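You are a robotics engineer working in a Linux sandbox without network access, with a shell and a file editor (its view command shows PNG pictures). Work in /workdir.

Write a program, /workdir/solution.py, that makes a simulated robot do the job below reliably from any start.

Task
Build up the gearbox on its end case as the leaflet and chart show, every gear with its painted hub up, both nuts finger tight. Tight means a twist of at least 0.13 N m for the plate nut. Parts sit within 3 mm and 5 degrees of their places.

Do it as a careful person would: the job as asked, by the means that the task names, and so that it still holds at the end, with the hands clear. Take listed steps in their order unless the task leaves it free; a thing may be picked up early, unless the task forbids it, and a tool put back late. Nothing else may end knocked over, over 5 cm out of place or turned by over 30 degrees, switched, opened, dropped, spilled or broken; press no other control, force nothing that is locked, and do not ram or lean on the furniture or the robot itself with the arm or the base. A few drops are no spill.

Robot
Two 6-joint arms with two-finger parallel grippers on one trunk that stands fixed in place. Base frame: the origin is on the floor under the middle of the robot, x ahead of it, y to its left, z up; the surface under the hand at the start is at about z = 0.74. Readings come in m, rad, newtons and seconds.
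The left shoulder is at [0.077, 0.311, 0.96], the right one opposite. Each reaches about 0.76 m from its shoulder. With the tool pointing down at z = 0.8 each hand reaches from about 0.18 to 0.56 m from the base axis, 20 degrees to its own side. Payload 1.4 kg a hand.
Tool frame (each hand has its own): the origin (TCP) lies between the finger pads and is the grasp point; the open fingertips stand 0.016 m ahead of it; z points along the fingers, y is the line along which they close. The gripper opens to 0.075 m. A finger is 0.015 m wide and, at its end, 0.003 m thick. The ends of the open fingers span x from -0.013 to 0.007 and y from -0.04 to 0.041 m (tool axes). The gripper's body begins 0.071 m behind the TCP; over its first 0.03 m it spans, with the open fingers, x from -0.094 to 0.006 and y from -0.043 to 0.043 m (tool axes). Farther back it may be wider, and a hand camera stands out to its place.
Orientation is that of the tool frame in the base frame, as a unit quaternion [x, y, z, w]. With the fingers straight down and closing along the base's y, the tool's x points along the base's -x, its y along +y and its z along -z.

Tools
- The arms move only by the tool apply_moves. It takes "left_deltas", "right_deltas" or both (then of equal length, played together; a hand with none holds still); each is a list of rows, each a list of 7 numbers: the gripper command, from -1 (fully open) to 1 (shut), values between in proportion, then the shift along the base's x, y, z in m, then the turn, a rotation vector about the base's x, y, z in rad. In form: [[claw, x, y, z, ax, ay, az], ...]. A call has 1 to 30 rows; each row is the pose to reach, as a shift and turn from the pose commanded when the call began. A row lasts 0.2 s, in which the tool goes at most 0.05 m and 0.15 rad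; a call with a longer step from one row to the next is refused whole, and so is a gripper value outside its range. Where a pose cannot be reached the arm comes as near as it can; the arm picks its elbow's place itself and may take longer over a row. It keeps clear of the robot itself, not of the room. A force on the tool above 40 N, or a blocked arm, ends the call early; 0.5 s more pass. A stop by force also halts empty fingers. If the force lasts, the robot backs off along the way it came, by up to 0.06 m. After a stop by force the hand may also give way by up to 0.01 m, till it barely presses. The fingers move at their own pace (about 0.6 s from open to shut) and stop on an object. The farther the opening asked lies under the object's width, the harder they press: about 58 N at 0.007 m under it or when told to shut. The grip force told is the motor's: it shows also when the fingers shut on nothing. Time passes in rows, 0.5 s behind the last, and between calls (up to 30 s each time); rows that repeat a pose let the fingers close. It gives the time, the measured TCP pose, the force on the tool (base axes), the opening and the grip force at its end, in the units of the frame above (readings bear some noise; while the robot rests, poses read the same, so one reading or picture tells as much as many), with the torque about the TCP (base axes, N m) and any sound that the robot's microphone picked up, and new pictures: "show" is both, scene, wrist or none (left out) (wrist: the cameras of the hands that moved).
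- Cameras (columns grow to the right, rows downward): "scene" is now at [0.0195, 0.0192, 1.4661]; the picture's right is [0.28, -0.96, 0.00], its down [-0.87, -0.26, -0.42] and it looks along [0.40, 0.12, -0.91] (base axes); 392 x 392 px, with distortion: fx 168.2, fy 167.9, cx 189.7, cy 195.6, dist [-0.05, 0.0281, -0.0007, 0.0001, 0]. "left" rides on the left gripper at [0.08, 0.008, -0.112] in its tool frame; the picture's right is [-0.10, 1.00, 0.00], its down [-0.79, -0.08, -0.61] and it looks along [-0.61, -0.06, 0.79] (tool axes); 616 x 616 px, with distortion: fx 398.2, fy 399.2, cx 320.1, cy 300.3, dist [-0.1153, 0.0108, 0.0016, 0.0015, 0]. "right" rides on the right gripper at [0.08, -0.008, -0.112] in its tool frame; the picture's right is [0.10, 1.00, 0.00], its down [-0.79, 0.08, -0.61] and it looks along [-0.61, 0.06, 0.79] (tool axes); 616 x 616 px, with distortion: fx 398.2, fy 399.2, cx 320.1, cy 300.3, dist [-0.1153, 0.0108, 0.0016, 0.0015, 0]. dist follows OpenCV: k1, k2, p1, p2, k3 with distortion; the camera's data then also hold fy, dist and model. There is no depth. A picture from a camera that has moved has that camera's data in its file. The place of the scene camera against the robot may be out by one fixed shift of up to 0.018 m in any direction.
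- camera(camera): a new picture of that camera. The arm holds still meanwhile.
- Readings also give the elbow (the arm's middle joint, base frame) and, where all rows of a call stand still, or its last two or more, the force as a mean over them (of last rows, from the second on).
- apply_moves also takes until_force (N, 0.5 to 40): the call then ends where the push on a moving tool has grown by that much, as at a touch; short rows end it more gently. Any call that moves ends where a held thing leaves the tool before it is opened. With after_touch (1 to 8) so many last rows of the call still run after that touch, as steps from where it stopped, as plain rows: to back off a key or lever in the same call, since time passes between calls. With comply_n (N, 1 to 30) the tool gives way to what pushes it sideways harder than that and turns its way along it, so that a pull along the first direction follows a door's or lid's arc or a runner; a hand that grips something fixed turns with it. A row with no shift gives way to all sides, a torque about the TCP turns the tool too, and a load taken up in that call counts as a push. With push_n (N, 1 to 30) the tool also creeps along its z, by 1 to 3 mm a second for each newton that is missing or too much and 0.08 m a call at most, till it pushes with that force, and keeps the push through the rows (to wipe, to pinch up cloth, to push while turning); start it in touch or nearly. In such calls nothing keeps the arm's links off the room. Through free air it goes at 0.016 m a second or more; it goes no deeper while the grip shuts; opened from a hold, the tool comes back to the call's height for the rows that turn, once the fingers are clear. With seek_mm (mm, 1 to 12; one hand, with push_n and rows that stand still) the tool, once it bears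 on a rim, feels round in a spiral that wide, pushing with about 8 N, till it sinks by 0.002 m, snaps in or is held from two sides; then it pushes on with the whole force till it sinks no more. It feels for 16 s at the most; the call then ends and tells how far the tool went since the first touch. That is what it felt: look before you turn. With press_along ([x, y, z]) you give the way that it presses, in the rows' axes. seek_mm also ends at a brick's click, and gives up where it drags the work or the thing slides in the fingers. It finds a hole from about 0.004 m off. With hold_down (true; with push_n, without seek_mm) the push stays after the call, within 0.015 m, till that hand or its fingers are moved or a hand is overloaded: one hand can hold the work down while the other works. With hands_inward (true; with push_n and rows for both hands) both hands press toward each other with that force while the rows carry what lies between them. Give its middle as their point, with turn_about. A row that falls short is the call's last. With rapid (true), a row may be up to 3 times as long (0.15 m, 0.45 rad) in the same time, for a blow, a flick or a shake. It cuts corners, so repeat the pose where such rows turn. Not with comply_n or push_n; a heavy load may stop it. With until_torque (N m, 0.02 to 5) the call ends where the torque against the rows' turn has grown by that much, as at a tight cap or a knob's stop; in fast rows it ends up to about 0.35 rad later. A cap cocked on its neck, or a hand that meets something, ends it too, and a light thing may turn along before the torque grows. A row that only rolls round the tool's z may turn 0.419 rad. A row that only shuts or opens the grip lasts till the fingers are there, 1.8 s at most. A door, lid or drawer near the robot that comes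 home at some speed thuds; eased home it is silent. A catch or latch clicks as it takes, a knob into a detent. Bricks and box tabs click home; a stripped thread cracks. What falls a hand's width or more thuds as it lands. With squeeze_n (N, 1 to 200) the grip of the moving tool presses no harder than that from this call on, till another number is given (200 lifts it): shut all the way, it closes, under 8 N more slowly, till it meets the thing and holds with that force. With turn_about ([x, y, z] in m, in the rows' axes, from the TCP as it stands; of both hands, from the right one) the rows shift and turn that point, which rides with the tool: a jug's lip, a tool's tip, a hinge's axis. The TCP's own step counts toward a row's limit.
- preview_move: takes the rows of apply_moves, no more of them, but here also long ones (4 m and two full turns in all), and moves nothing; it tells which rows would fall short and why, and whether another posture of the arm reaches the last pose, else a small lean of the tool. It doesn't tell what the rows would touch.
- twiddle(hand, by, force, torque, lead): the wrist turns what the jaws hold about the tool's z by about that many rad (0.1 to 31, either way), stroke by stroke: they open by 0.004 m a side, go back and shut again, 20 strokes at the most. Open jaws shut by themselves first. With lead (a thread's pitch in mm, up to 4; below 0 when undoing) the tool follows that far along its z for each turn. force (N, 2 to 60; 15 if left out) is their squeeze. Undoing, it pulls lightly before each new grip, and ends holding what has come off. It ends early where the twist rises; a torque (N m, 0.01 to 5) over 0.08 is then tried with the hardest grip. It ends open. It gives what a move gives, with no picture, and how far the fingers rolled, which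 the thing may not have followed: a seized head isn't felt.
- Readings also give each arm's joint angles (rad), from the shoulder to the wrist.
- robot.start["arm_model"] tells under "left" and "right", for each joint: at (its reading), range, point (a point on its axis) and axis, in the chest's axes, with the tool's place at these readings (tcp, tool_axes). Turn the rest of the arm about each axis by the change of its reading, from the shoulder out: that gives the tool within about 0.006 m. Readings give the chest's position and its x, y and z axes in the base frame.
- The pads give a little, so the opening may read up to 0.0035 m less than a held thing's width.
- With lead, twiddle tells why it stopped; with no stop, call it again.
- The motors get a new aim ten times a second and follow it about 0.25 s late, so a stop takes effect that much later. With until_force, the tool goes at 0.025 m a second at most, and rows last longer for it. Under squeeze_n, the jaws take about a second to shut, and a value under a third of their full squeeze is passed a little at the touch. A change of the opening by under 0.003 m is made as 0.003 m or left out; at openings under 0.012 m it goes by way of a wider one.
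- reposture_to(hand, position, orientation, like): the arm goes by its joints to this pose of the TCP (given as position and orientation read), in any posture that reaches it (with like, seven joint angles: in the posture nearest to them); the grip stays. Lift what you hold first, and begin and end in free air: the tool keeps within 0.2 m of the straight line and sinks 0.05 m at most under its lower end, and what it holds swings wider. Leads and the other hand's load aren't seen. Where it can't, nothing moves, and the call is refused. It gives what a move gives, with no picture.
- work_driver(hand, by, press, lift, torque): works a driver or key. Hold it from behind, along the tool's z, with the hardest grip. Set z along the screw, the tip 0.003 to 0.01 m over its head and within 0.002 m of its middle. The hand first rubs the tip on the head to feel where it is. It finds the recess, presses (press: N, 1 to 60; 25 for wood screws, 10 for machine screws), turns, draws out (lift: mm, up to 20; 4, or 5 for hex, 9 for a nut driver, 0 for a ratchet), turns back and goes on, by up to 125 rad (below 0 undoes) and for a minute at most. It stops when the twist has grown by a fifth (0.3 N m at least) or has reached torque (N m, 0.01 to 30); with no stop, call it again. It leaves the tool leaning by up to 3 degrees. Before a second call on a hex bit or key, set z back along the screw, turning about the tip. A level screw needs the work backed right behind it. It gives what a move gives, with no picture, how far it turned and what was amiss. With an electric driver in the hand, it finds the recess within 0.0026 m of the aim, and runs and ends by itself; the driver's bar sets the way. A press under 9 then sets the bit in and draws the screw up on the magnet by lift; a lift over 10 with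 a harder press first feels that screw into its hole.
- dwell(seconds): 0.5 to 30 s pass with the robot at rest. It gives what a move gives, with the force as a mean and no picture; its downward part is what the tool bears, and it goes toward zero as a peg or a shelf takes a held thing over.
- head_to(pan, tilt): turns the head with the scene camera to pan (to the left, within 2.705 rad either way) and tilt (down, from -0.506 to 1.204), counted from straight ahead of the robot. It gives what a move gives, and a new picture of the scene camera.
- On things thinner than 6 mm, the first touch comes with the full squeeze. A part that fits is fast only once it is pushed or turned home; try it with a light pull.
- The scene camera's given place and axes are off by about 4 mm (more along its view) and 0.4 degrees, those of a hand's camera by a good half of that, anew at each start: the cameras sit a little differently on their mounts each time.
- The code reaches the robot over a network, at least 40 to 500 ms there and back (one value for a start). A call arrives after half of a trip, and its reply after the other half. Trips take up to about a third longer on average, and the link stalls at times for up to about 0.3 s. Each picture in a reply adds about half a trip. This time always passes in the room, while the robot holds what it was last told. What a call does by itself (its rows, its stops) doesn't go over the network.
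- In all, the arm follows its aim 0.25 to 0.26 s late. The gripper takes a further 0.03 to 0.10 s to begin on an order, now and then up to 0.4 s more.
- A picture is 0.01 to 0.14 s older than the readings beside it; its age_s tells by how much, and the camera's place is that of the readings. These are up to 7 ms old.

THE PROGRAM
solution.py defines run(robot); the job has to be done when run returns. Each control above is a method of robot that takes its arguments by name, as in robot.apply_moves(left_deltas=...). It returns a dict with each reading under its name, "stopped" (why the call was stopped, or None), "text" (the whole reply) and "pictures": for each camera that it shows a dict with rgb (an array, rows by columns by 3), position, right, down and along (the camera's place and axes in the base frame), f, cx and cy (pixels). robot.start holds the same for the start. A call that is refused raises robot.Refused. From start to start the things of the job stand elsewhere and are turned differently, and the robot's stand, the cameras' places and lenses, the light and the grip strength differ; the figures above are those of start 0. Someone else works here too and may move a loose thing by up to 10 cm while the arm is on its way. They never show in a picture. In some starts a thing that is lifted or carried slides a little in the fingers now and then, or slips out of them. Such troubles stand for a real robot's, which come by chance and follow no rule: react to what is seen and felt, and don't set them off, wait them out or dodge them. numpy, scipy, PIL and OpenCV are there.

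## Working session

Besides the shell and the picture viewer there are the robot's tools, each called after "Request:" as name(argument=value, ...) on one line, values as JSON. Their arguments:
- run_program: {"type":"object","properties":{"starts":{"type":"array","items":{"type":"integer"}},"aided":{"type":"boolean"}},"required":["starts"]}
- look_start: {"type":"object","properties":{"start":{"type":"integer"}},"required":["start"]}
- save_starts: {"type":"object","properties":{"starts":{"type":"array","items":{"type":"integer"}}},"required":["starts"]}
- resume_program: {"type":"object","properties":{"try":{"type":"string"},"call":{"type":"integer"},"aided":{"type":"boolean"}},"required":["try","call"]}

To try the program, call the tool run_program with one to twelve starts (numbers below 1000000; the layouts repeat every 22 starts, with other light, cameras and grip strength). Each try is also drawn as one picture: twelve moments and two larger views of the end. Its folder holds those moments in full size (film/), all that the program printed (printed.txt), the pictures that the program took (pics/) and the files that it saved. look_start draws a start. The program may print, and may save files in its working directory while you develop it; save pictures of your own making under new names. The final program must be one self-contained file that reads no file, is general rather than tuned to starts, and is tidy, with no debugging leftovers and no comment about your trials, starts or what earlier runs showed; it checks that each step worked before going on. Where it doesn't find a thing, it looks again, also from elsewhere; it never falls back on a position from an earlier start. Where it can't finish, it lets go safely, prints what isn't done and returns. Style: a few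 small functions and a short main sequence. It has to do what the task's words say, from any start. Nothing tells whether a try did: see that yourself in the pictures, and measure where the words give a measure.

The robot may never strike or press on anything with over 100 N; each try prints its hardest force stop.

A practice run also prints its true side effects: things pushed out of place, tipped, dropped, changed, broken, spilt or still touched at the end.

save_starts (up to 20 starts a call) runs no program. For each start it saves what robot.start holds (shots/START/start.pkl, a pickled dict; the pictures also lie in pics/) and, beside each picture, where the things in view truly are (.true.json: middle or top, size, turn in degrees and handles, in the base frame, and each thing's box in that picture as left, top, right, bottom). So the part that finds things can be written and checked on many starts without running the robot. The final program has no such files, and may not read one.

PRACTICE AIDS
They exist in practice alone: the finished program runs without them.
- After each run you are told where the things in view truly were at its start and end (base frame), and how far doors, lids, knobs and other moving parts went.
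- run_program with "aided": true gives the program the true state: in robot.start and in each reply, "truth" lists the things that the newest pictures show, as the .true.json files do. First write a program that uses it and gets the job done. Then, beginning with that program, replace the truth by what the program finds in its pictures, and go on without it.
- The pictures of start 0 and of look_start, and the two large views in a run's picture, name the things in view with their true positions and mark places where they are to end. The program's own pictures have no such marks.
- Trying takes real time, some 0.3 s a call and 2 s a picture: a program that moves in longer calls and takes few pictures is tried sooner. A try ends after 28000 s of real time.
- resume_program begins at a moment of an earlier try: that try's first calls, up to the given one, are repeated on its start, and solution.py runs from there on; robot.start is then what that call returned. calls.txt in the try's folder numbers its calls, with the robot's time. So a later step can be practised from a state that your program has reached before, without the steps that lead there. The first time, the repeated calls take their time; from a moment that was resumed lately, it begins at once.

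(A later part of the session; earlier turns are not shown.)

Request:
run_program(starts=[20,21,134,135,136,137,138,139,140,141,142,143])

```text
start 20: the program ran to its end; ended at 2488 s after 924 calls; force stops 0; side effects: none; picture: runs/072_start20/film.png
truly, at the start (base frame, m): eighteen tooth gear middle [0.654, 0.407, 0.75], turned -125.0 degrees; twenty-three tooth gear middle [0.531, 0.532, 0.75], turned 102.0 degrees; spacer sleeve middle [0.695, -0.323, 0.745], turned 164.0 degrees; synchro hub middle [0.35, 0.025, 0.745], turned 13.0 degrees; twenty-three tooth gear middle [0.355, 0.305, 0.75], turned 31.0 degrees; thirty-five tooth gear middle [0.405, 0.399, 0.75], turned 22.0 degrees; spacer sleeve middle [0.583, -0.429, 0.745], turned -178.0 degrees; spacer sleeve middle [0.482, -0.281, 0.745], turned 15.0 degrees; twenty-seven tooth gear middle [0.41, 0.524, 0.75], turned -116.0 degrees; thirty-one tooth gear middle [0.537, 0.415, 0.75], turned 133.0 degrees; spacer sleeve middle [0.572, -0.347, 0.745], turned -22.0 degrees; synchro hub middle [0.475, -0.161, 0.745], turned -27.0 degrees; thirty-one tooth gear middle [0.642, 0.301, 0.75], turned -31.0 degrees; twenty-seven tooth gear middle [0.549, 0.312, 0.75], turned 152.0 degrees; sealed bearing middle [0.394, -0.202, 0.746], turned -95.0 degrees; sealed bearing middle [0.412, -0.3, 0.746], turned 117.0 degrees
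truly, at the end (base frame, m): eighteen tooth gear middle [0.5, 0.139, 0.78], turned -146.0 degrees; forty tooth gear middle [0.5, 0.081, 0.78], turned -9.0 degrees; twenty-three tooth gear middle [0.465, 0.159, 0.78], turned 64.0 degrees; synchro hub middle [0.5, 0.08, 0.795], turned -13.0 degrees; twenty-three tooth gear middle [0.5, 0.139, 0.81], turned 26.0 degrees; thirty-five tooth gear middle [0.5, 0.08, 0.81], turned 13.0 degrees; spacer sleeve middle [0.5, 0.139, 0.795], turned 103.0 degrees; twenty-seven tooth gear middle [0.5, 0.139, 0.84], turned -175.0 degrees; thirty-one tooth gear middle [0.5, 0.081, 0.84], turned 109.0 degrees; synchro hub middle [0.5, 0.081, 0.855], turned -10.0 degrees; thirty-one tooth gear middle [0.5, 0.139, 0.87], turned -52.0 degrees; twenty-seven tooth gear middle [0.5, 0.081, 0.87], turned 121.0 degrees; sealed bearing middle [0.5, 0.081, 0.886], turned -63.0 degrees; sealed bearing middle [0.5, 0.139, 0.886], turned 170.0 degrees; bearing plate middle [0.5, 0.109, 0.888], turned 90.0 degrees; plate nut middle [0.5, 0.202, 0.899], turned -54.0 degrees
Trying again: the sleeve cannot be brought to its place in this hold
Trying again: the brass hub cannot be brought to its place in this hold
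Trying again: the plate is not where it seemed to be
The gearbox is built and both nuts are tight.

start 21: the program ran to its end; ended at 1466 s after 584 calls; force stops 0; side effects: none; picture: runs/072_start21/film.png
truly, at the start (base frame, m): eighteen tooth gear middle [0.594, 0.416, 0.75], turned 70.0 degrees; forty tooth gear middle [0.519, 0.727, 0.75], turned -23.0 degrees; twenty-three tooth gear middle [0.455, 0.629, 0.75], turned -57.0 degrees; spacer sleeve middle [0.487, -0.288, 0.745], turned -33.0 degrees; synchro hub middle [0.379, 0.004, 0.745], turned -131.0 degrees; twenty-three tooth gear middle [0.273, 0.366, 0.75], turned -19.0 degrees; thirty-five tooth gear middle [0.414, 0.499, 0.75], turned 19.0 degrees; spacer sleeve middle [0.307, -0.092, 0.745], turned -85.0 degrees; spacer sleeve middle [0.464, -0.142, 0.745], turned -16.0 degrees; twenty-seven tooth gear middle [0.271, 0.55, 0.75], turned 54.0 degrees; thirty-one tooth gear middle [0.51, 0.443, 0.75], turned -99.0 degrees; spacer sleeve middle [0.44, -0.066, 0.745], turned -179.0 degrees; synchro hub middle [0.283, 0.052, 0.745], turned 46.0 degrees; thirty-one tooth gear middle [0.553, 0.273, 0.75], turned 119.0 degrees; twenty-seven tooth gear middle [0.417, 0.391, 0.75], turned 158.0 degrees; sealed bearing middle [0.593, -0.224, 0.746], turned 12.0 degrees
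truly, at the end (base frame, m): eighteen tooth gear middle [0.4, 0.239, 0.78], turned 56.0 degrees; forty tooth gear middle [0.4, 0.181, 0.78], turned -56.0 degrees; twenty-three tooth gear middle [0.365, 0.259, 0.78], turned -127.0 degrees; synchro hub middle [0.4, 0.181, 0.795], turned -160.0 degrees; twenty-three tooth gear middle [0.4, 0.239, 0.81], turned -93.0 degrees; thirty-five tooth gear middle [0.4, 0.181, 0.81], turned -10.0 degrees; twenty-seven tooth gear middle [0.4, 0.181, 0.87], turned -32.0 degrees; thirty-one tooth gear middle [0.4, 0.181, 0.84], turned -122.0 degrees; synchro hub middle [0.4, 0.181, 0.855], turned 68.0 degrees; thirty-one tooth gear middle [0.4, 0.239, 0.87], turned 135.0 degrees; twenty-seven tooth gear middle [0.4, 0.239, 0.84], turned 110.0 degrees; sealed bearing middle [0.4, 0.239, 0.886], turned 54.0 degrees; sealed bearing middle [0.4, 0.181, 0.886], turned -53.0 degrees; bearing plate middle [0.401, 0.21, 0.888], turned 90.0 degrees; plate nut middle [0.4, 0.302, 0.899], turned -41.0 degrees; plate nut middle [0.4, 0.118, 0.899], turned -130.0 degrees
The gearbox is built and both nuts are tight.

start 134: the program ran to its end; ended at 1749 s after 613 calls; force stops 0; side effects: none; picture: runs/072_start134/film.png
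truly, at the start (base frame, m): eighteen tooth gear middle [0.667, 0.381, 0.75], turned -109.0 degrees; forty tooth gear middle [0.604, 0.468, 0.75], turned -90.0 degrees; twenty-three tooth gear middle [0.479, 0.456, 0.75], turned 66.0 degrees; synchro hub middle [0.543, -0.334, 0.745], turned 161.0 degrees; twenty-three tooth gear middle [0.365, 0.173, 0.75], turned -6.0 degrees; thirty-five tooth gear middle [0.394, 0.353, 0.75], turned 41.0 degrees; spacer sleeve middle [0.351, -0.268, 0.745], turned -160.0 degrees; spacer sleeve middle [0.472, -0.351, 0.745], turned 68.0 degrees; twenty-seven tooth gear middle [0.357, 0.456, 0.75], turned 75.0 degrees; thirty-one tooth gear middle [0.556, 0.362, 0.75], turned 88.0 degrees; spacer sleeve middle [0.341, -0.051, 0.745], turned 70.0 degrees; synchro hub middle [0.633, -0.268, 0.745], turned -98.0 degrees; thirty-one tooth gear middle [0.687, 0.209, 0.75], turned -39.0 degrees; twenty-seven tooth gear middle [0.578, 0.244, 0.75], turned 155.0 degrees; sealed bearing middle [0.409, -0.352, 0.746], turned 149.0 degrees; sealed bearing middle [0.45, -0.23, 0.746], turned 84.0 degrees
truly, at the end (base frame, m): eighteen tooth gear middle [0.5, 0.089, 0.78], turned -125.0 degrees; forty tooth gear middle [0.5, 0.031, 0.78], turned -102.0 degrees; twenty-three tooth gear middle [0.465, 0.109, 0.78], turned 28.0 degrees; synchro hub middle [0.5, 0.031, 0.795], turned -123.0 degrees; twenty-three tooth gear middle [0.5, 0.089, 0.81], turned 10.0 degrees; thirty-five tooth gear middle [0.5, 0.031, 0.81], turned 30.0 degrees; twenty-seven tooth gear middle [0.5, 0.031, 0.87], turned 16.0 degrees; thirty-one tooth gear middle [0.5, 0.031, 0.84], turned 71.0 degrees; synchro hub middle [0.5, 0.031, 0.855], turned -56.0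 degrees; thirty-one tooth gear middle [0.5, 0.089, 0.87], turned -56.0 degrees; twenty-seven tooth gear middle [0.5, 0.089, 0.84], turned 134.0 degrees; sealed bearing middle [0.5, 0.089, 0.886], turned -159.0 degrees; sealed bearing middle [0.5, 0.031, 0.886], turned 112.0 degrees; bearing plate middle [0.5, 0.06, 0.888], turned 90.0 degrees; plate nut middle [0.5, -0.032, 0.899], turned 47.0 degrees; plate nut middle [0.5, 0.152, 0.899], turned -119.0 degrees
Trying again: the brass hub is not where it seemed to be
The gearbox is built and both nuts are tight.

start 135: the program ran to its end; ended at 1544 s after 645 calls; force stops 0; side effects: none; picture: runs/072_start135/film.png
truly, at the start (base frame, m): eighteen tooth gear middle [0.677, 0.279, 0.75], turned -100.0 degrees; forty tooth gear middle [0.609, 0.517, 0.75], turned 58.0 degrees; twenty-three tooth gear middle [0.499, 0.561, 0.75], turned -61.0 degrees; spacer sleeve middle [0.496, -0.074, 0.745], turned 110.0 degrees; synchro hub middle [0.531, -0.258, 0.745], turned -105.0 degrees; twenty-three tooth gear middle [0.434, 0.281, 0.75], turned -118.0 degrees; thirty-five tooth gear middle [0.401, 0.377, 0.75], turned 33.0 degrees; spacer sleeve middle [0.356, -0.102, 0.745], turned 82.0 degrees; spacer sleeve middle [0.358, 0.043, 0.745], turned 150.0 degrees; twenty-seven tooth gear middle [0.384, 0.479, 0.75], turned 57.0 degrees; thirty-one tooth gear middle [0.558, 0.402, 0.75], turned 116.0 degrees; spacer sleeve middle [0.355, -0.383, 0.745], turned 8.0 degrees; synchro hub middle [0.529, -0.37, 0.745], turned -134.0 degrees; thirty-one tooth gear middle [0.692, 0.157, 0.75], turned -165.0 degrees; twenty-seven tooth gear middle [0.569, 0.303, 0.75], turned 174.0 degrees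; sealed bearing middle [0.381, -0.226, 0.746], turned -178.0 degrees
truly, at the end (base frame, m): eighteen tooth gear middle [0.5, 0.139, 0.78], turned 174.0 degrees; forty tooth gear middle [0.5, 0.081, 0.78], turned 53.0 degrees; twenty-three tooth gear middle [0.5, 0.139, 0.81], turned -98.0 degrees; synchro hub middle [0.5, 0.081, 0.855], turned -62.0 degrees; twenty-three tooth gear middle [0.464, 0.159, 0.78], turned -120.0 degrees; thirty-five tooth gear middle [0.5, 0.081, 0.81], turned 23.0 degrees; spacer sleeve middle [0.5, 0.139, 0.795], turned 130.0 degrees; twenty-seven tooth gear middle [0.5, 0.081, 0.87], turned 1.0 degrees; thirty-one tooth gear middle [0.5, 0.081, 0.84], turned 102.0 degrees; synchro hub middle [0.5, 0.081, 0.795], turned -80.0 degrees; thirty-one tooth gear middle [0.5, 0.139, 0.87], turned -171.0 degrees; twenty-seven tooth gear middle [0.5, 0.139, 0.84], turned 131.0 degrees; sealed bearing middle [0.5, 0.081, 0.886], turned -143.0 degrees; sealed bearing middle [0.5, 0.139, 0.886], turned 136.0 degrees; bearing plate middle [0.5, 0.11, 0.888], turned 90.0 degrees; plate nut middle [0.5, 0.018, 0.899], turned 133.0 degrees
Trying again: the white gear is not where it seemed to be
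The gearbox is built and both nuts are tight.

start 136: the program ran to its end; ended at 1678 s after 703 calls; force stops 0; side effects: none; picture: runs/072_start136/film.png
truly, at the start (base frame, m): eighteen tooth gear middle [0.67, 0.36, 0.75], turned 179.0 degrees; forty tooth gear middle [0.593, 0.623, 0.75], turned 120.0 degrees; twenty-three tooth gear middle [0.403, 0.645, 0.75], turned -18.0 degrees; spacer sleeve middle [0.306, 0.113, 0.745], turned 47.0 degrees; twenty-three tooth gear middle [0.3, 0.371, 0.75], turned 53.0 degrees; thirty-five tooth gear middle [0.334, 0.507, 0.75], turned 138.0 degrees; spacer sleeve middle [0.517, -0.2, 0.745], turned -11.0 degrees; twenty-seven tooth gear middle [0.324, 0.642, 0.75], turned 81.0 degrees; thirty-one tooth gear middle [0.451, 0.489, 0.75], turned 84.0 degrees; spacer sleeve middle [0.378, -0.09, 0.745], turned -139.0 degrees; synchro hub middle [0.314, -0.201, 0.745], turned -173.0 degrees; thirty-one tooth gear middle [0.594, 0.247, 0.75], turned 168.0 degrees; twenty-seven tooth gear middle [0.501, 0.388, 0.75], turned -104.0 degrees; sealed bearing middle [0.342, -0.28, 0.746], turned -89.0 degrees; sealed bearing middle [0.443, -0.094, 0.746], turned -126.0 degrees; bearing plate middle [0.482, 0.023, 0.745], turned 0.0 degrees
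truly, at the end (base frame, m): eighteen tooth gear middle [0.45, 0.239, 0.78], turned 144.0 degrees; forty tooth gear middle [0.45, 0.181, 0.78], turned 84.0 degrees; twenty-three tooth gear middle [0.415, 0.259, 0.78], turned -63.0 degrees; synchro hub middle [0.45, 0.181, 0.795], turned -144.0 degrees; twenty-three tooth gear middle [0.45, 0.239, 0.81], turned -6.0 degrees; thirty-five tooth gear middle [0.45, 0.181, 0.81], turned 97.0 degrees; twenty-seven tooth gear middle [0.45, 0.239, 0.84], turned 2.0 degrees; thirty-one tooth gear middle [0.45, 0.181, 0.84], turned 48.0 degrees; synchro hub middle [0.45, 0.181, 0.855], turned -113.0 degrees; thirty-one tooth gear middle [0.45, 0.239, 0.87], turned -165.0 degrees; twenty-seven tooth gear middle [0.45, 0.181, 0.87], turned -133.0 degrees; sealed bearing middle [0.45, 0.239, 0.886], turned -41.0 degrees; sealed bearing middle [0.45, 0.181, 0.886], turned -97.0 degrees; bearing plate middle [0.45, 0.209, 0.888], turned -90.0 degrees; plate nut middle [0.45, 0.302, 0.899], turned -159.0 degrees; plate nut middle [0.45, 0.118, 0.899], turned -124.0 degrees
Trying again: the red gear slipped out
Trying again: the red gear is not where it seemed to be
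Trying again: the white gear slipped out
Trying again: the green gear slipped out
Trying again: the brass hub slipped out
The gearbox is built and both nuts are tight.

start 137: the program ran to its end; ended at 1673 s after 674 calls; force stops 0; side effects: none; picture: runs/072_start137/film.png
truly, at the start (base frame, m): eighteen tooth gear middle [0.666, 0.542, 0.75], turned 30.0 degrees; forty tooth gear middle [0.592, 0.655, 0.75], turned -43.0 degrees; twenty-three tooth gear middle [0.472, 0.578, 0.75], turned -64.0 degrees; spacer sleeve middle [0.371, 0.046, 0.745], turned -57.0 degrees; synchro hub middle [0.389, -0.131, 0.745], turned -152.0 degrees; twenty-three tooth gear middle [0.412, 0.355, 0.75], turned 179.0 degrees; thirty-five tooth gear middle [0.411, 0.46, 0.75], turned -72.0 degrees; spacer sleeve middle [0.414, -0.368, 0.745], turned 43.0 degrees; spacer sleeve middle [0.709, -0.2, 0.745], turned -138.0 degrees; twenty-seven tooth gear middle [0.381, 0.562, 0.75], turned -51.0 degrees; thirty-one tooth gear middle [0.6, 0.445, 0.75], turned 69.0 degrees; spacer sleeve middle [0.705, -0.311, 0.745], turned 179.0 degrees; synchro hub middle [0.358, -0.293, 0.745], turned -141.0 degrees; thirty-one tooth gear middle [0.673, 0.335, 0.75], turned -18.0 degrees; twenty-seven tooth gear middle [0.544, 0.362, 0.75], turned 179.0 degrees; sealed bearing middle [0.588, -0.151, 0.746], turned -78.0 degrees
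truly, at the end (base frame, m): eighteen tooth gear middle [0.5, 0.189, 0.78], turned -80.0 degrees; forty tooth gear middle [0.5, 0.131, 0.78], turned -69.0 degrees; twenty-three tooth gear middle [0.465, 0.209, 0.78], turned -103.0 degrees; synchro hub middle [0.5, 0.131, 0.795], turned -168.0 degrees; twenty-three tooth gear middle [0.5, 0.189, 0.81], turned 153.0 degrees; thirty-five tooth gear middle [0.5, 0.131, 0.81], turned -99.0 degrees; twenty-seven tooth gear middle [0.5, 0.189, 0.84], turned -121.0 degrees; thirty-one tooth gear middle [0.5, 0.131, 0.84], turned 48.0 degrees; synchro hub middle [0.5, 0.131, 0.855], turned -94.0 degrees; thirty-one tooth gear middle [0.5, 0.189, 0.87], turned -35.0 degrees; twenty-seven tooth gear middle [0.5, 0.131, 0.87], turned 150.0 degrees; sealed bearing middle [0.5, 0.189, 0.886], turned -33.0 degrees; sealed bearing middle [0.5, 0.131, 0.886], turned -124.0 degrees; bearing plate middle [0.5, 0.16, 0.888], turned -90.0 degrees; plate nut middle [0.5, 0.068, 0.899], turned -129.0 degrees; plate nut middle [0.5, 0.252, 0.899], turned 73.0 degrees
The gearbox is built and both nuts are tight.

start 138: the program ran to its end; ended at 1630 s after 639 calls; force stops 0; side effects: none; picture: runs/072_start138/film.png
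truly, at the start (base frame, m): eighteen tooth gear middle [0.442, 0.552, 0.75], turned 156.0 degrees; twenty-three tooth gear middle [0.357, 0.512, 0.75], turned 105.0 degrees; spacer sleeve middle [0.55, 0.098, 0.745], turned 18.0 degrees; synchro hub middle [0.567, -0.283, 0.745], turned -80.0 degrees; twenty-three tooth gear middle [0.272, 0.348, 0.75], turned 20.0 degrees; thirty-five tooth gear middle [0.255, 0.498, 0.75], turned -69.0 degrees; spacer sleeve middle [0.303, -0.096, 0.745], turned 84.0 degrees; spacer sleeve middle [0.259, -0.168, 0.745], turned 173.0 degrees; twenty-seven tooth gear middle [0.322, 0.613, 0.75], turned 100.0 degrees; thirty-one tooth gear middle [0.53, 0.396, 0.75], turned 64.0 degrees; spacer sleeve middle [0.612, -0.127, 0.745], turned -158.0 degrees; synchro hub middle [0.492, -0.094, 0.745], turned 109.0 degrees; thirty-one tooth gear middle [0.56, 0.174, 0.75], turned 21.0 degrees; twenty-seven tooth gear middle [0.421, 0.43, 0.75], turned 133.0 degrees; sealed bearing middle [0.481, -0.174, 0.746], turned -3.0 degrees; sealed bearing middle [0.572, -0.194, 0.746], turned -7.0 degrees
truly, at the end (base frame, m): eighteen tooth gear middle [0.4, 0.239, 0.78], turned 110.0 degrees; forty tooth gear middle [0.4, 0.181, 0.78], turned -168.0 degrees; twenty-three tooth gear middle [0.365, 0.26, 0.78], turned 57.0 degrees; synchro hub middle [0.4, 0.181, 0.855], turned -19.0 degrees; twenty-three tooth gear middle [0.401, 0.239, 0.81], turned -56.0 degrees; thirty-five tooth gear middle [0.4, 0.181, 0.81], turned -102.0 degrees; twenty-seven tooth gear middle [0.4, 0.239, 0.84], turned 22.0 degrees; thirty-one tooth gear middle [0.4, 0.181, 0.84], turned 56.0 degrees; synchro hub middle [0.4, 0.181, 0.795], turned 80.0 degrees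; thirty-one tooth gear middle [0.4, 0.239, 0.87], turned 44.0 degrees; twenty-seven tooth gear middle [0.4, 0.181, 0.87], turned 98.0 degrees; sealed bearing middle [0.4, 0.239, 0.886], turned 157.0 degrees; sealed bearing middle [0.4, 0.18, 0.886], turned 37.0 degrees; bearing plate middle [0.4, 0.21, 0.888], turned -90.0 degrees; plate nut middle [0.4, 0.118, 0.899], turned 110.0 degrees; plate nut middle [0.4, 0.302, 0.899], turned 80.0 degrees
Trying again: the orange gear is not where it seemed to be
Trying again: the orange gear slipped out
Trying again: the blue gear slipped out
Trying again: the green gear slipped out
Trying again: the bearing slipped out
Trying again: the bearing slipped out
The gearbox is built and both nuts are tight.

start 139: the program ran to its end; ended at 1620 s after 669 calls; force stops 0; side effects: none; picture: runs/072_start139/film.png
truly, at the start (base frame, m): eighteen tooth gear middle [0.625, 0.402, 0.75], turned 149.0 degrees; forty tooth gear middle [0.633, 0.612, 0.75], turned 158.0 degrees; twenty-three tooth gear middle [0.512, 0.587, 0.75], turned -38.0 degrees; spacer sleeve middle [0.378, 0.188, 0.745], turned -80.0 degrees; twenty-three tooth gear middle [0.447, 0.35, 0.75], turned -11.0 degrees; thirty-five tooth gear middle [0.417, 0.458, 0.75], turned 11.0 degrees; spacer sleeve middle [0.373, 0.053, 0.745], turned 117.0 degrees; spacer sleeve middle [0.354, -0.218, 0.745], turned -139.0 degrees; twenty-seven tooth gear middle [0.366, 0.575, 0.75], turned 92.0 degrees; thirty-one tooth gear middle [0.544, 0.448, 0.75], turned 100.0 degrees; spacer sleeve middle [0.396, -0.125, 0.745], turned -115.0 degrees; synchro hub middle [0.711, 0.093, 0.745], turned 132.0 degrees; thirty-one tooth gear middle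 [0.653, 0.292, 0.75], turned 120.0 degrees; twenty-seven tooth gear middle [0.543, 0.341, 0.75], turned 164.0 degrees; sealed bearing middle [0.33, -0.144, 0.746], turned 98.0 degrees; sealed bearing middle [0.422, -0.027, 0.746], turned -133.0 degrees
truly, at the end (base frame, m): eighteen tooth gear middle [0.5, 0.189, 0.78], turned -173.0 degrees; forty tooth gear middle [0.5, 0.131, 0.78], turned 154.0 degrees; twenty-three tooth gear middle [0.5, 0.188, 0.81], turned -77.0 degrees; synchro hub middle [0.5, 0.131, 0.795], turned -77.0 degrees; twenty-three tooth gear middle [0.465, 0.209, 0.78], turned -22.0 degrees; thirty-five tooth gear middle [0.5, 0.131, 0.81], turned -11.0 degrees; twenty-seven tooth gear middle [0.5, 0.189, 0.84], turned 21.0 degrees; thirty-one tooth gear middle [0.5, 0.131, 0.84], turned 78.0 degrees; synchro hub middle [0.5, 0.131, 0.855], turned 114.0 degrees; thirty-one tooth gear middle [0.5, 0.189, 0.87], turned 114.0 degrees; twenty-seven tooth gear middle [0.5, 0.131, 0.87], turned 137.0 degrees; sealed bearing middle [0.5, 0.189, 0.886], turned 127.0 degrees; sealed bearing middle [0.5, 0.131, 0.886], turned -111.0 degrees; bearing plate middle [0.5, 0.16, 0.888], turned -90.0 degrees; plate nut middle [0.5, 0.068, 0.899], turned 112.0 degrees; plate nut middle [0.5, 0.252, 0.899], turned 132.0 degrees
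Trying again: the white gear is not where it seemed to be
The gearbox is built and both nuts are tight.

start 140: the program ran to its end; ended at 1603 s after 593 calls; force stops 0; side effects: none; picture: runs/072_start140/film.png
truly, at the start (base frame, m): eighteen tooth gear middle [0.582, 0.22, 0.75], turned 62.0 degrees; forty tooth gear middle [0.644, 0.413, 0.75], turned -104.0 degrees; twenty-three tooth gear middle [0.524, 0.423, 0.75], turned -44.0 degrees; spacer sleeve middle [0.449, -0.456, 0.745], turned -121.0 degrees; synchro hub middle [0.569, -0.42, 0.745], turned -167.0 degrees; twenty-three tooth gear middle [0.355, 0.176, 0.75], turned 33.0 degrees; thirty-five tooth gear middle [0.397, 0.303, 0.75], turned 107.0 degrees; spacer sleeve middle [0.405, -0.315, 0.745], turned -75.0 degrees; spacer sleeve middle [0.717, -0.224, 0.745], turned 3.0 degrees; twenty-seven tooth gear middle [0.421, 0.426, 0.75], turned 104.0 degrees; thirty-one tooth gear middle [0.583, 0.311, 0.75], turned -4.0 degrees; spacer sleeve middle [0.482, -0.321, 0.745], turned -50.0 degrees; synchro hub middle [0.368, -0.011, 0.745], turned -100.0 degrees; thirty-one tooth gear middle [0.653, -0.072, 0.75], turned -87.0 degrees; twenty-seven tooth gear middle [0.507, 0.215, 0.75], turned 23.0 degrees; sealed bearing middle [0.344, -0.251, 0.746], turned 25.0 degrees
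truly, at the end (base frame, m): eighteen tooth gear middle [0.5, 0.039, 0.78], turned -8.0 degrees; forty tooth gear middle [0.5, -0.019, 0.78], turned -114.0 degrees; twenty-three tooth gear middle [0.464, 0.059, 0.78], turned -78.0 degrees; synchro hub middle [0.5, -0.019, 0.795], turned -79.0 degrees; twenty-three tooth gear middle [0.5, 0.039, 0.81], turned 47.0 degrees; thirty-five tooth gear middle [0.5, -0.019, 0.81], turned 107.0 degrees; twenty-seven tooth gear middle [0.5, -0.019, 0.87], turned 47.0 degrees; thirty-one tooth gear middle [0.5, -0.019, 0.84], turned -20.0 degrees; spacer sleeve middle [0.5, 0.039, 0.795], turned -34.0 degrees; synchro hub middle [0.5, -0.019, 0.855], turned -96.0 degrees; thirty-one tooth gear middle [0.5, 0.039, 0.87], turned -70.0 degrees; twenty-seven tooth gear middle [0.5, 0.039, 0.84], turned 11.0 degrees; sealed bearing middle [0.5, -0.019, 0.886], turned 48.0 degrees; sealed bearing middle [0.5, 0.039, 0.886], turned 37.0 degrees; bearing plate middle [0.5, 0.01, 0.888], turned -90.0 degrees; plate nut middle [0.5, -0.082, 0.899], turned -14.0 degrees
The gearbox is built and both nuts are tight.

start 141: the program ran to its end; ended at 1788 s after 702 calls; force stops 0; side effects: none; picture: runs/072_start141/film.png
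truly, at the start (base frame, m): eighteen tooth gear middle [0.688, 0.424, 0.75], turned -87.0 degrees; forty tooth gear middle [0.62, 0.515, 0.75], turned 107.0 degrees; twenty-three tooth gear middle [0.488, 0.517, 0.75], turned 113.0 degrees; spacer sleeve middle [0.502, -0.068, 0.745], turned -82.0 degrees; synchro hub middle [0.651, -0.283, 0.745], turned 39.0 degrees; twenty-three tooth gear middle [0.378, 0.297, 0.75], turned 25.0 degrees; thirty-five tooth gear middle [0.415, 0.394, 0.75], turned 166.0 degrees; spacer sleeve middle [0.569, -0.231, 0.745], turned -140.0 degrees; spacer sleeve middle [0.347, -0.185, 0.745], turned -106.0 degrees; twenty-seven tooth gear middle [0.412, 0.55, 0.75], turned 89.0 degrees; thirty-one tooth gear middle [0.635, 0.342, 0.75], turned 73.0 degrees; spacer sleeve middle [0.4, -0.423, 0.745], turned 67.0 degrees; synchro hub middle [0.463, -0.307, 0.745], turned 111.0 degrees; thirty-one tooth gear middle [0.647, 0.18, 0.75], turned -163.0 degrees; twenty-seven tooth gear middle [0.54, 0.341, 0.75], turned 172.0 degrees; sealed bearing middle [0.367, 0.082, 0.746], turned 42.0 degrees
truly, at the end (base frame, m): eighteen tooth gear middle [0.5, 0.139, 0.78], turned -108.0 degrees; forty tooth gear middle [0.5, 0.081, 0.78], turned 99.0 degrees; twenty-three tooth gear middle [0.465, 0.16, 0.78], turned 76.0 degrees; spacer sleeve middle [0.5, 0.138, 0.795], turned -58.0 degrees; synchro hub middle [0.5, 0.081, 0.795], turned 99.0 degrees; twenty-three tooth gear middle [0.5, 0.139, 0.81], turned 5.0 degrees; thirty-five tooth gear middle [0.5, 0.081, 0.81], turned 154.0 degrees; twenty-seven tooth gear middle [0.5, 0.081, 0.87], turned 27.0 degrees; thirty-one tooth gear middle [0.5, 0.081, 0.84], turned 64.0 degrees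; synchro hub middle [0.5, 0.081, 0.855], turned -176.0 degrees; thirty-one tooth gear middle [0.5, 0.139, 0.87], turned -157.0 degrees; twenty-seven tooth gear middle [0.5, 0.139, 0.84], turned 139.0 degrees; sealed bearing middle [0.5, 0.081, 0.886], turned 51.0 degrees; sealed bearing middle [0.5, 0.139, 0.886], turned 88.0 degrees; bearing plate middle [0.5, 0.109, 0.888], turned -90.0 degrees; plate nut middle [0.5, 0.018, 0.899], turned 44.0 degrees
Trying again: the brass hub slipped out
Trying again: the brass hub slipped out
Trying again: the brass hub slipped out
Trying again: the nut cannot be brought to its place in this hold
The gearbox is built and both nuts are tight.

start 142: the program ran to its end; ended at 1643 s after 686 calls; force stops 0; side effects: none; picture: runs/072_start142/film.png
truly, at the start (base frame, m): eighteen tooth gear middle [0.607, 0.442, 0.75], turned 35.0 degrees; forty tooth gear middle [0.559, 0.589, 0.75], turned 62.0 degrees; twenty-three tooth gear middle [0.384, 0.624, 0.75], turned 105.0 degrees; spacer sleeve middle [0.484, -0.079, 0.745], turned 91.0 degrees; synchro hub middle [0.531, -0.292, 0.745], turned -113.0 degrees; twenty-three tooth gear middle [0.417, 0.401, 0.75], turned 0.0 degrees; thirty-five tooth gear middle [0.31, 0.502, 0.75], turned 29.0 degrees; spacer sleeve middle [0.344, -0.159, 0.745], turned 153.0 degrees; spacer sleeve middle [0.587, -0.194, 0.745], turned -15.0 degrees; twenty-seven tooth gear middle [0.31, 0.613, 0.75], turned 6.0 degrees; thirty-one tooth gear middle [0.423, 0.529, 0.75], turned -100.0 degrees; spacer sleeve middle [0.463, -0.215, 0.745], turned 5.0 degrees; synchro hub middle [0.519, 0.062, 0.745], turned 66.0 degrees; thirty-one tooth gear middle [0.568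, 0.356, 0.75], turned 164.0 degrees; twenty-seven tooth gear middle [0.273, 0.292, 0.75], turned 165.0 degrees; sealed bearing middle [0.529, -0.196, 0.746], turned -84.0 degrees
truly, at the end (base frame, m): forty tooth gear middle [0.4, 0.181, 0.78], turned 23.0 degrees; twenty-three tooth gear middle [0.364, 0.259, 0.78], turned 53.0 degrees; twenty-three tooth gear middle [0.4, 0.239, 0.81], turned -8.0 degrees; thirty-five tooth gear middle [0.4, 0.181, 0.81], turned -6.0 degrees; twenty-seven tooth gear middle [0.4, 0.239, 0.84], turned -79.0 degrees; thirty-one tooth gear middle [0.4, 0.181, 0.84], turned -136.0 degrees; thirty-one tooth gear middle [0.4, 0.239, 0.87], turned 140.0 degrees; twenty-seven tooth gear middle [0.4, 0.181, 0.87], turned -151.0 degrees; sealed bearing middle [0.4, 0.181, 0.886], turned -43.0 degrees; sealed bearing middle [0.4, 0.239, 0.886], turned -75.0 degrees; bearing plate middle [0.4, 0.21, 0.888], turned 90.0 degrees; plate nut middle [0.4, 0.302, 0.899], turned 79.0 degrees; plate nut middle [0.4, 0.118, 0.899], turned -170.0 degrees
Trying again: the red gear is not where it seemed to be
Trying again: the brass hub cannot be brought to its place in this hold
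The gearbox is built and both nuts are tight.

start 143: the program ran to its end; ended at 2051 s after 795 calls; force stops 0; side effects: none; picture: runs/072_start143/film.png
truly, at the start (base frame, m): eighteen tooth gear middle [0.688, 0.265, 0.75], turned -57.0 degrees; forty tooth gear middle [0.587, 0.542, 0.75], turned 110.0 degrees; twenty-three tooth gear middle [0.542, 0.388, 0.75], turned 175.0 degrees; spacer sleeve middle [0.717, -0.272, 0.745], turned -143.0 degrees; synchro hub middle [0.467, -0.399, 0.745], turned -83.0 degrees; twenty-three tooth gear middle [0.377, 0.277, 0.75], turned -166.0 degrees; thirty-five tooth gear middle [0.447, 0.371, 0.75], turned 94.0 degrees; spacer sleeve middle [0.356, -0.265, 0.745], turned -33.0 degrees; twenty-seven tooth gear middle [0.44, 0.495, 0.75], turned 68.0 degrees; thirty-one tooth gear middle [0.596, 0.258, 0.75], turned -103.0 degrees; spacer sleeve middle [0.718, -0.21, 0.745], turned 89.0 degrees; synchro hub middle [0.38, 0.099, 0.745], turned 170.0 degrees; thirty-one tooth gear middle [0.668, 0.087, 0.75], turned -52.0 degrees; twenty-seven tooth gear middle [0.484, 0.276, 0.75], turned 166.0 degrees; sealed bearing middle [0.626, -0.139, 0.746], turned -108.0 degrees; sealed bearing middle [0.458, -0.257, 0.746], turned 148.0 degrees
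truly, at the end (base frame, m): eighteen tooth gear middle [0.5, 0.089, 0.78], turned -67.0 degrees; forty tooth gear middle [0.5, 0.031, 0.78], turned 77.0 degrees; twenty-three tooth gear middle [0.464, 0.109, 0.78], turned 147.0 degrees; spacer sleeve middle [0.5, 0.089, 0.825], turned -73.0 degrees; synchro hub middle [0.5, 0.031, 0.855], turned -29.0 degrees; twenty-three tooth gear middle [0.5, 0.089, 0.81], turned -172.0 degrees; thirty-five tooth gear middle [0.5, 0.031, 0.81], turned 79.0 degrees; spacer sleeve middle [0.5, 0.089, 0.795], turned 17.0 degrees; twenty-seven tooth gear middle [0.5, 0.089, 0.84], turned 16.0 degrees; thirty-one tooth gear middle [0.5, 0.031, 0.84], turned -109.0 degrees; synchro hub middle [0.5, 0.031, 0.795], turned 140.0 degrees; thirty-one tooth gear middle [0.5, 0.089, 0.87], turned -42.0 degrees; twenty-seven tooth gear middle [0.5, 0.031, 0.87], turned 137.0 degrees; sealed bearing middle [0.5, 0.089, 0.886], turned -82.0 degrees; sealed bearing middle [0.5, 0.031, 0.886], turned 178.0 degrees; bearing plate middle [0.5, 0.06, 0.888], turned 90.0 degrees
Trying again: the brass hub is not where it seemed to be
Trying again: the brass hub is not where it seemed to be
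The gearbox is built and both nuts are tight.
```

```bash
cd /workdir && cmp solution.py dev/final_072.txt && cmp solution.py runs/072_start20/solution.py && echo same; ls runs/072_start20 runs/072_start20/film | tr '\n' ' '; echo; ls runs/072_start20/pics | grep png | tr '\n' ' '; echo; awk '{$1="";$2="";$3=""; print}' runs/072_start*/calls.txt | cut -c1-110 | sort | uniq -c | sort -rn | head -20
python - <<'E'
import cv2,glob,numpy as np
ims=[]
for s in (20,21,134,135,136,137,138,139,140,141,142,143):
    im=cv2.imread(sorted(glob.glob(f'/workdir/runs/072_start{s}/film/*.png'))[-1])[70:260,190:450]
    im=cv2.resize(im,None,fx=2,fy=2,interpolation=cv2.INTER_CUBIC); cv2.putText(im,str(s),(5,25),0,.9,(0,0,255),2); ims.append(im)
cv2.imwrite('/workdir/pics/m.png',np.vstack([np.hstack(ims[i:i+4]) for i in (0,4,8)]))
E
```

```text
same
runs/072_start20: calls.txt film film.png pics printed.txt solution.py  runs/072_start20/film: 00_0s.png 01_74s.png 02_133s.png 03_244s.png 04_388s.png 05_597s.png 06_867s.png 07_1072s.png 08_1327s.png 09_1719s.png 10_2118s.png 11_2488s.png 
000_left.png 000_right.png 000_scene.png 005_left.png 007_left.png 008_left.png 010_left.png 011_left.png 012_left.png 014_left.png 015_left.png 017_right.png 018_right.png 019_right.png 021_right.png 022_right.png 023_right.png 025_right.png 026_right.png 028_left.png 041_left.png 051_left.png 053_left.png 068_left.png 075_left.png 082_left.png 084_left.png 092_left.png 096_left.png 099_left.png 107_left.png 116_left.png 122_right.png 136_left.png 144_left.png 150_left.png 153_left.png 159_left.png 165_left.png 167_left.png 174_left.png 179_left.png 184_right.png 191_right.png 201_left.png 207_left.png 212_left.png 217_right.png 231_left.png 238_left.png 242_left.png 244_left.png 251_left.png 261_left.png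 263_left.png 269_left.png 276_left.png 281_right.png 289_right.png 298_left.png 306_left.png 316_left.png 321_right.png 335_left.png 342_left.png 348_left.png 350_left.png 356_left.png 362_left.png 364_left.png 371_left.png 376_left.png 378_left.png 385_left.png 392_left.png 397_right.png 411_left.png 417_left.png 422_left.png 424_left.png 425_left.png 430_right.png 431_right.png 435_left.png 436_left.png 437_left.png 441_right.png 445_left.png 447_left.png 448_left.png 449_left.png 452_right.png 456_left.png 457_left.png 458_left.png 459_left.png 460_left.png 461_left.png 462_left.png 464_left.png 465_left.png 469_right.png 473_left.png 474_left.png 477_right.png 478_right.png 479_right.png 480_right.png 481_right.png 482_right.png 483_right.png 487_left.png 488_left.png 489_left.png 490_left.png 491_left.png 492_left.png 493_left.png 494_left.png 495_left.png 499_right.png 500_right.png 501_right.png 502_right.png 503_right.png 505_right.png 506_right.png 507_right.png 510_left.png 511_left.png 512_left.png 513_left.png 514_left.png 518_right.png 519_right.png 523_left.png 527_right.png 529_right.png 530_right.png 531_right.png 532_right.png 533_right.png 536_left.png 537_left.png 538_left.png 539_left.png 540_left.png 541_left.png 542_left.png 545_right.png 549_left.png 550_left.png 555_right.png 556_right.png 557_right.png 558_right.png 559_right.png 560_right.png 561_right.png 564_left.png 565_left.png 566_left.png 567_left.png 571_right.png 575_left.png 576_left.png 578_left.png 579_left.png 583_right.png 584_right.png 585_right.png 586_right.png 587_right.png 588_right.png 589_right.png 592_left.png 593_left.png 594_left.png 595_left.png 596_left.png 597_left.png 600_right.png 605_left.png 606_left.png 610_right.png 611_right.png 612_right.png 613_right.png 614_right.png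 615_right.png 616_right.png 619_left.png 620_left.png 621_left.png 622_left.png 623_left.png 634_left.png 638_right.png 639_right.png 643_left.png 649_left.png 656_left.png 677_left.png 681_right.png 694_left.png 700_left.png 822_right.png 836_left.png 842_left.png 
   7997    apply_moves
    230    reposture_to
```

View /workdir/pics/m.png

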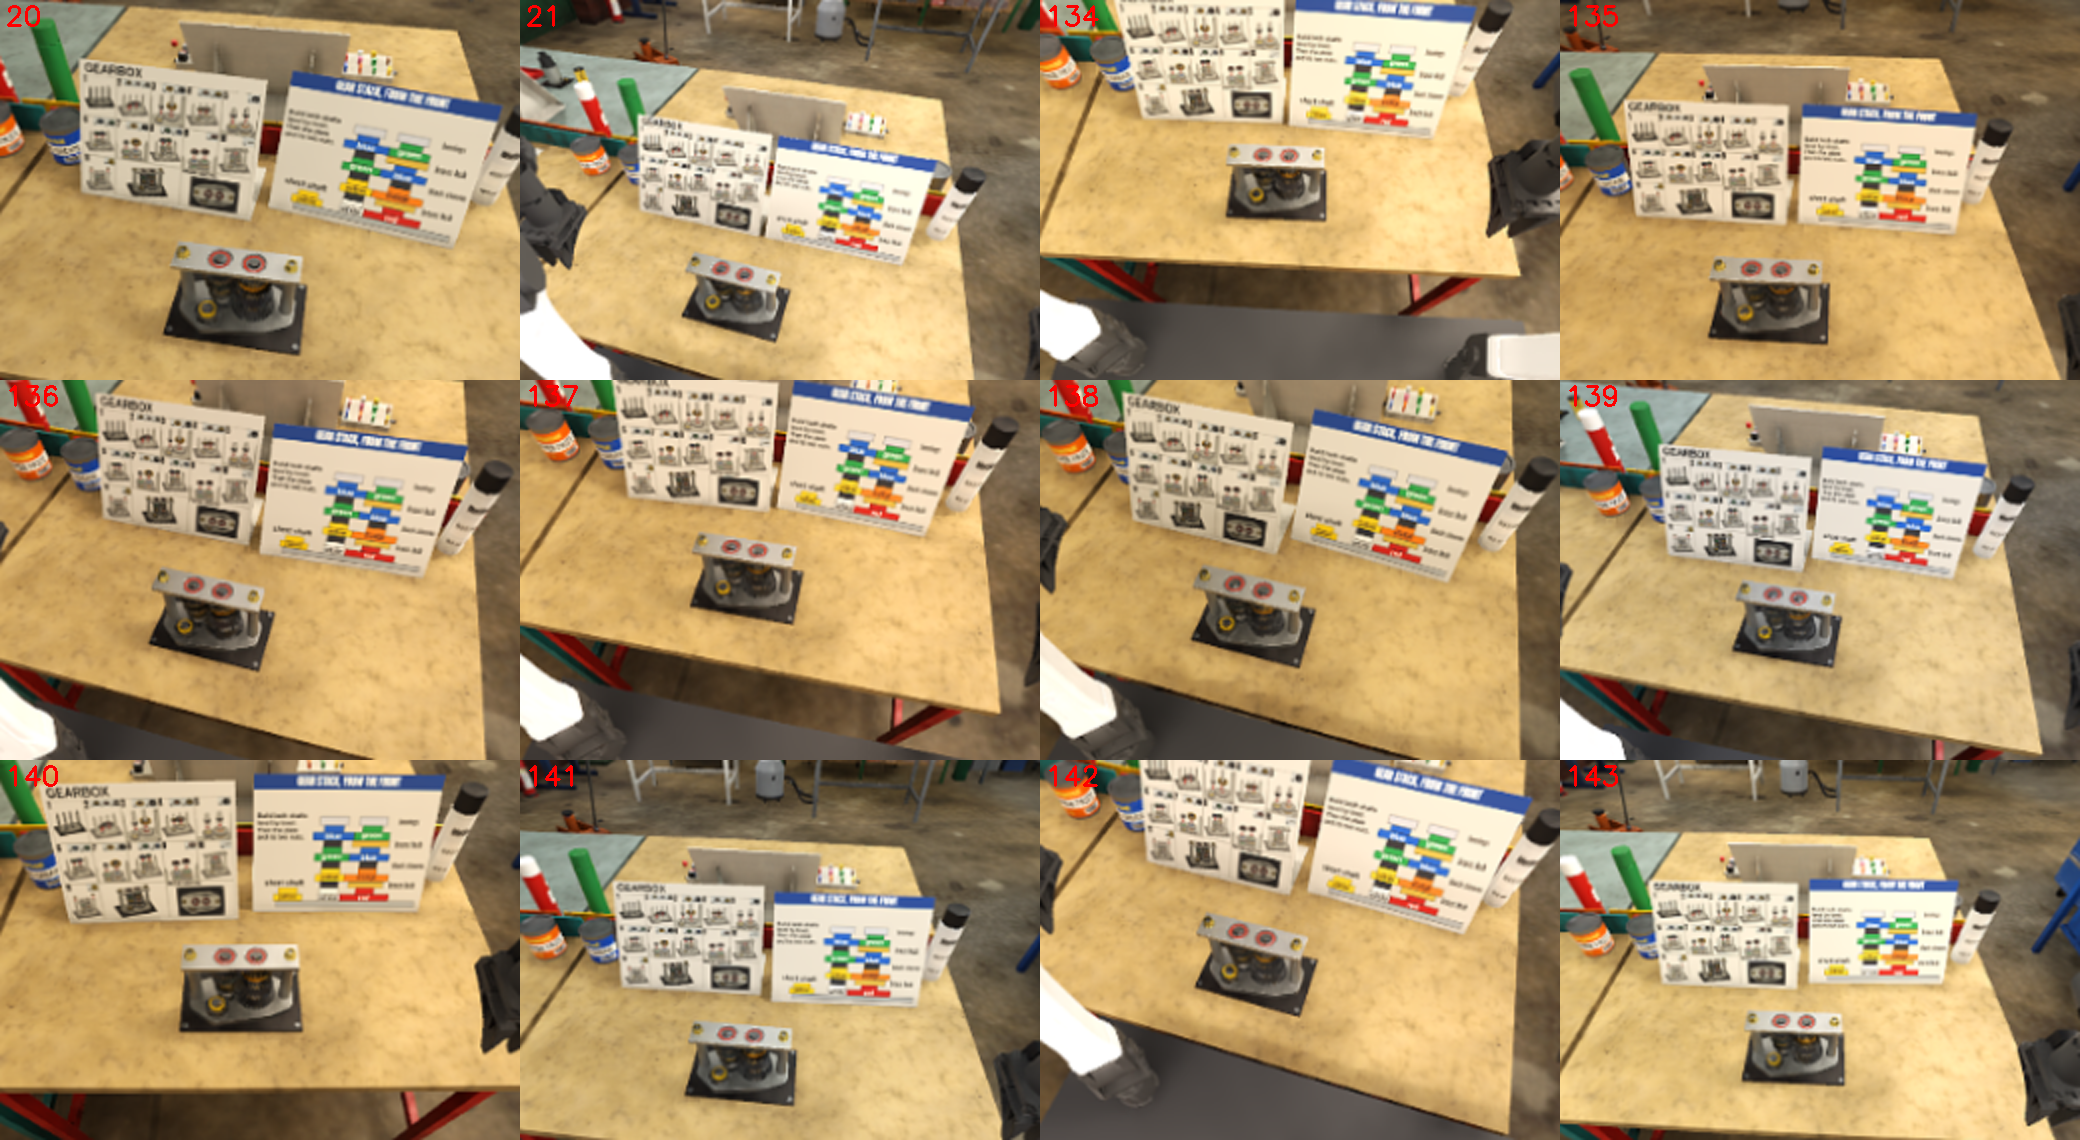

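```bash
cd /workdir && cmp solution.py dev/final_072.txt && echo same && wc -l solution.py && ls runs | tail -14 && cat runs/072_start20/printed.txt | head -80
```

```text
same
1963 solution.py
071_start7
071_start9
072_start134
072_start135
072_start136
072_start137
072_start138
072_start139
072_start140
072_start141
072_start142
072_start143
072_start20
072_start21
Trying again: the sleeve cannot be brought to its place in this hold
Trying again: the brass hub cannot be brought to its place in this hold
Trying again: the plate is not where it seemed to be
The gearbox is built and both nuts are tight.
```

```bash
cd /workdir && ls src && wc -l src/* && grep -n "open(\|pickle\|imwrite\|imread\|truth\|np.load\|np.save" solution.py
```

```text
a_base.py
b_model.py
c_view.py
d_find.py
e_arm.py
f_plan.py
g_bench.py
h_work.py
i_build.py
  148 src/a_base.py
   66 src/b_model.py
  261 src/c_view.py
  425 src/d_find.py
  161 src/e_arm.py
  152 src/f_plan.py
  173 src/g_bench.py
  279 src/h_work.py
  318 src/i_build.py
 1983 total
```

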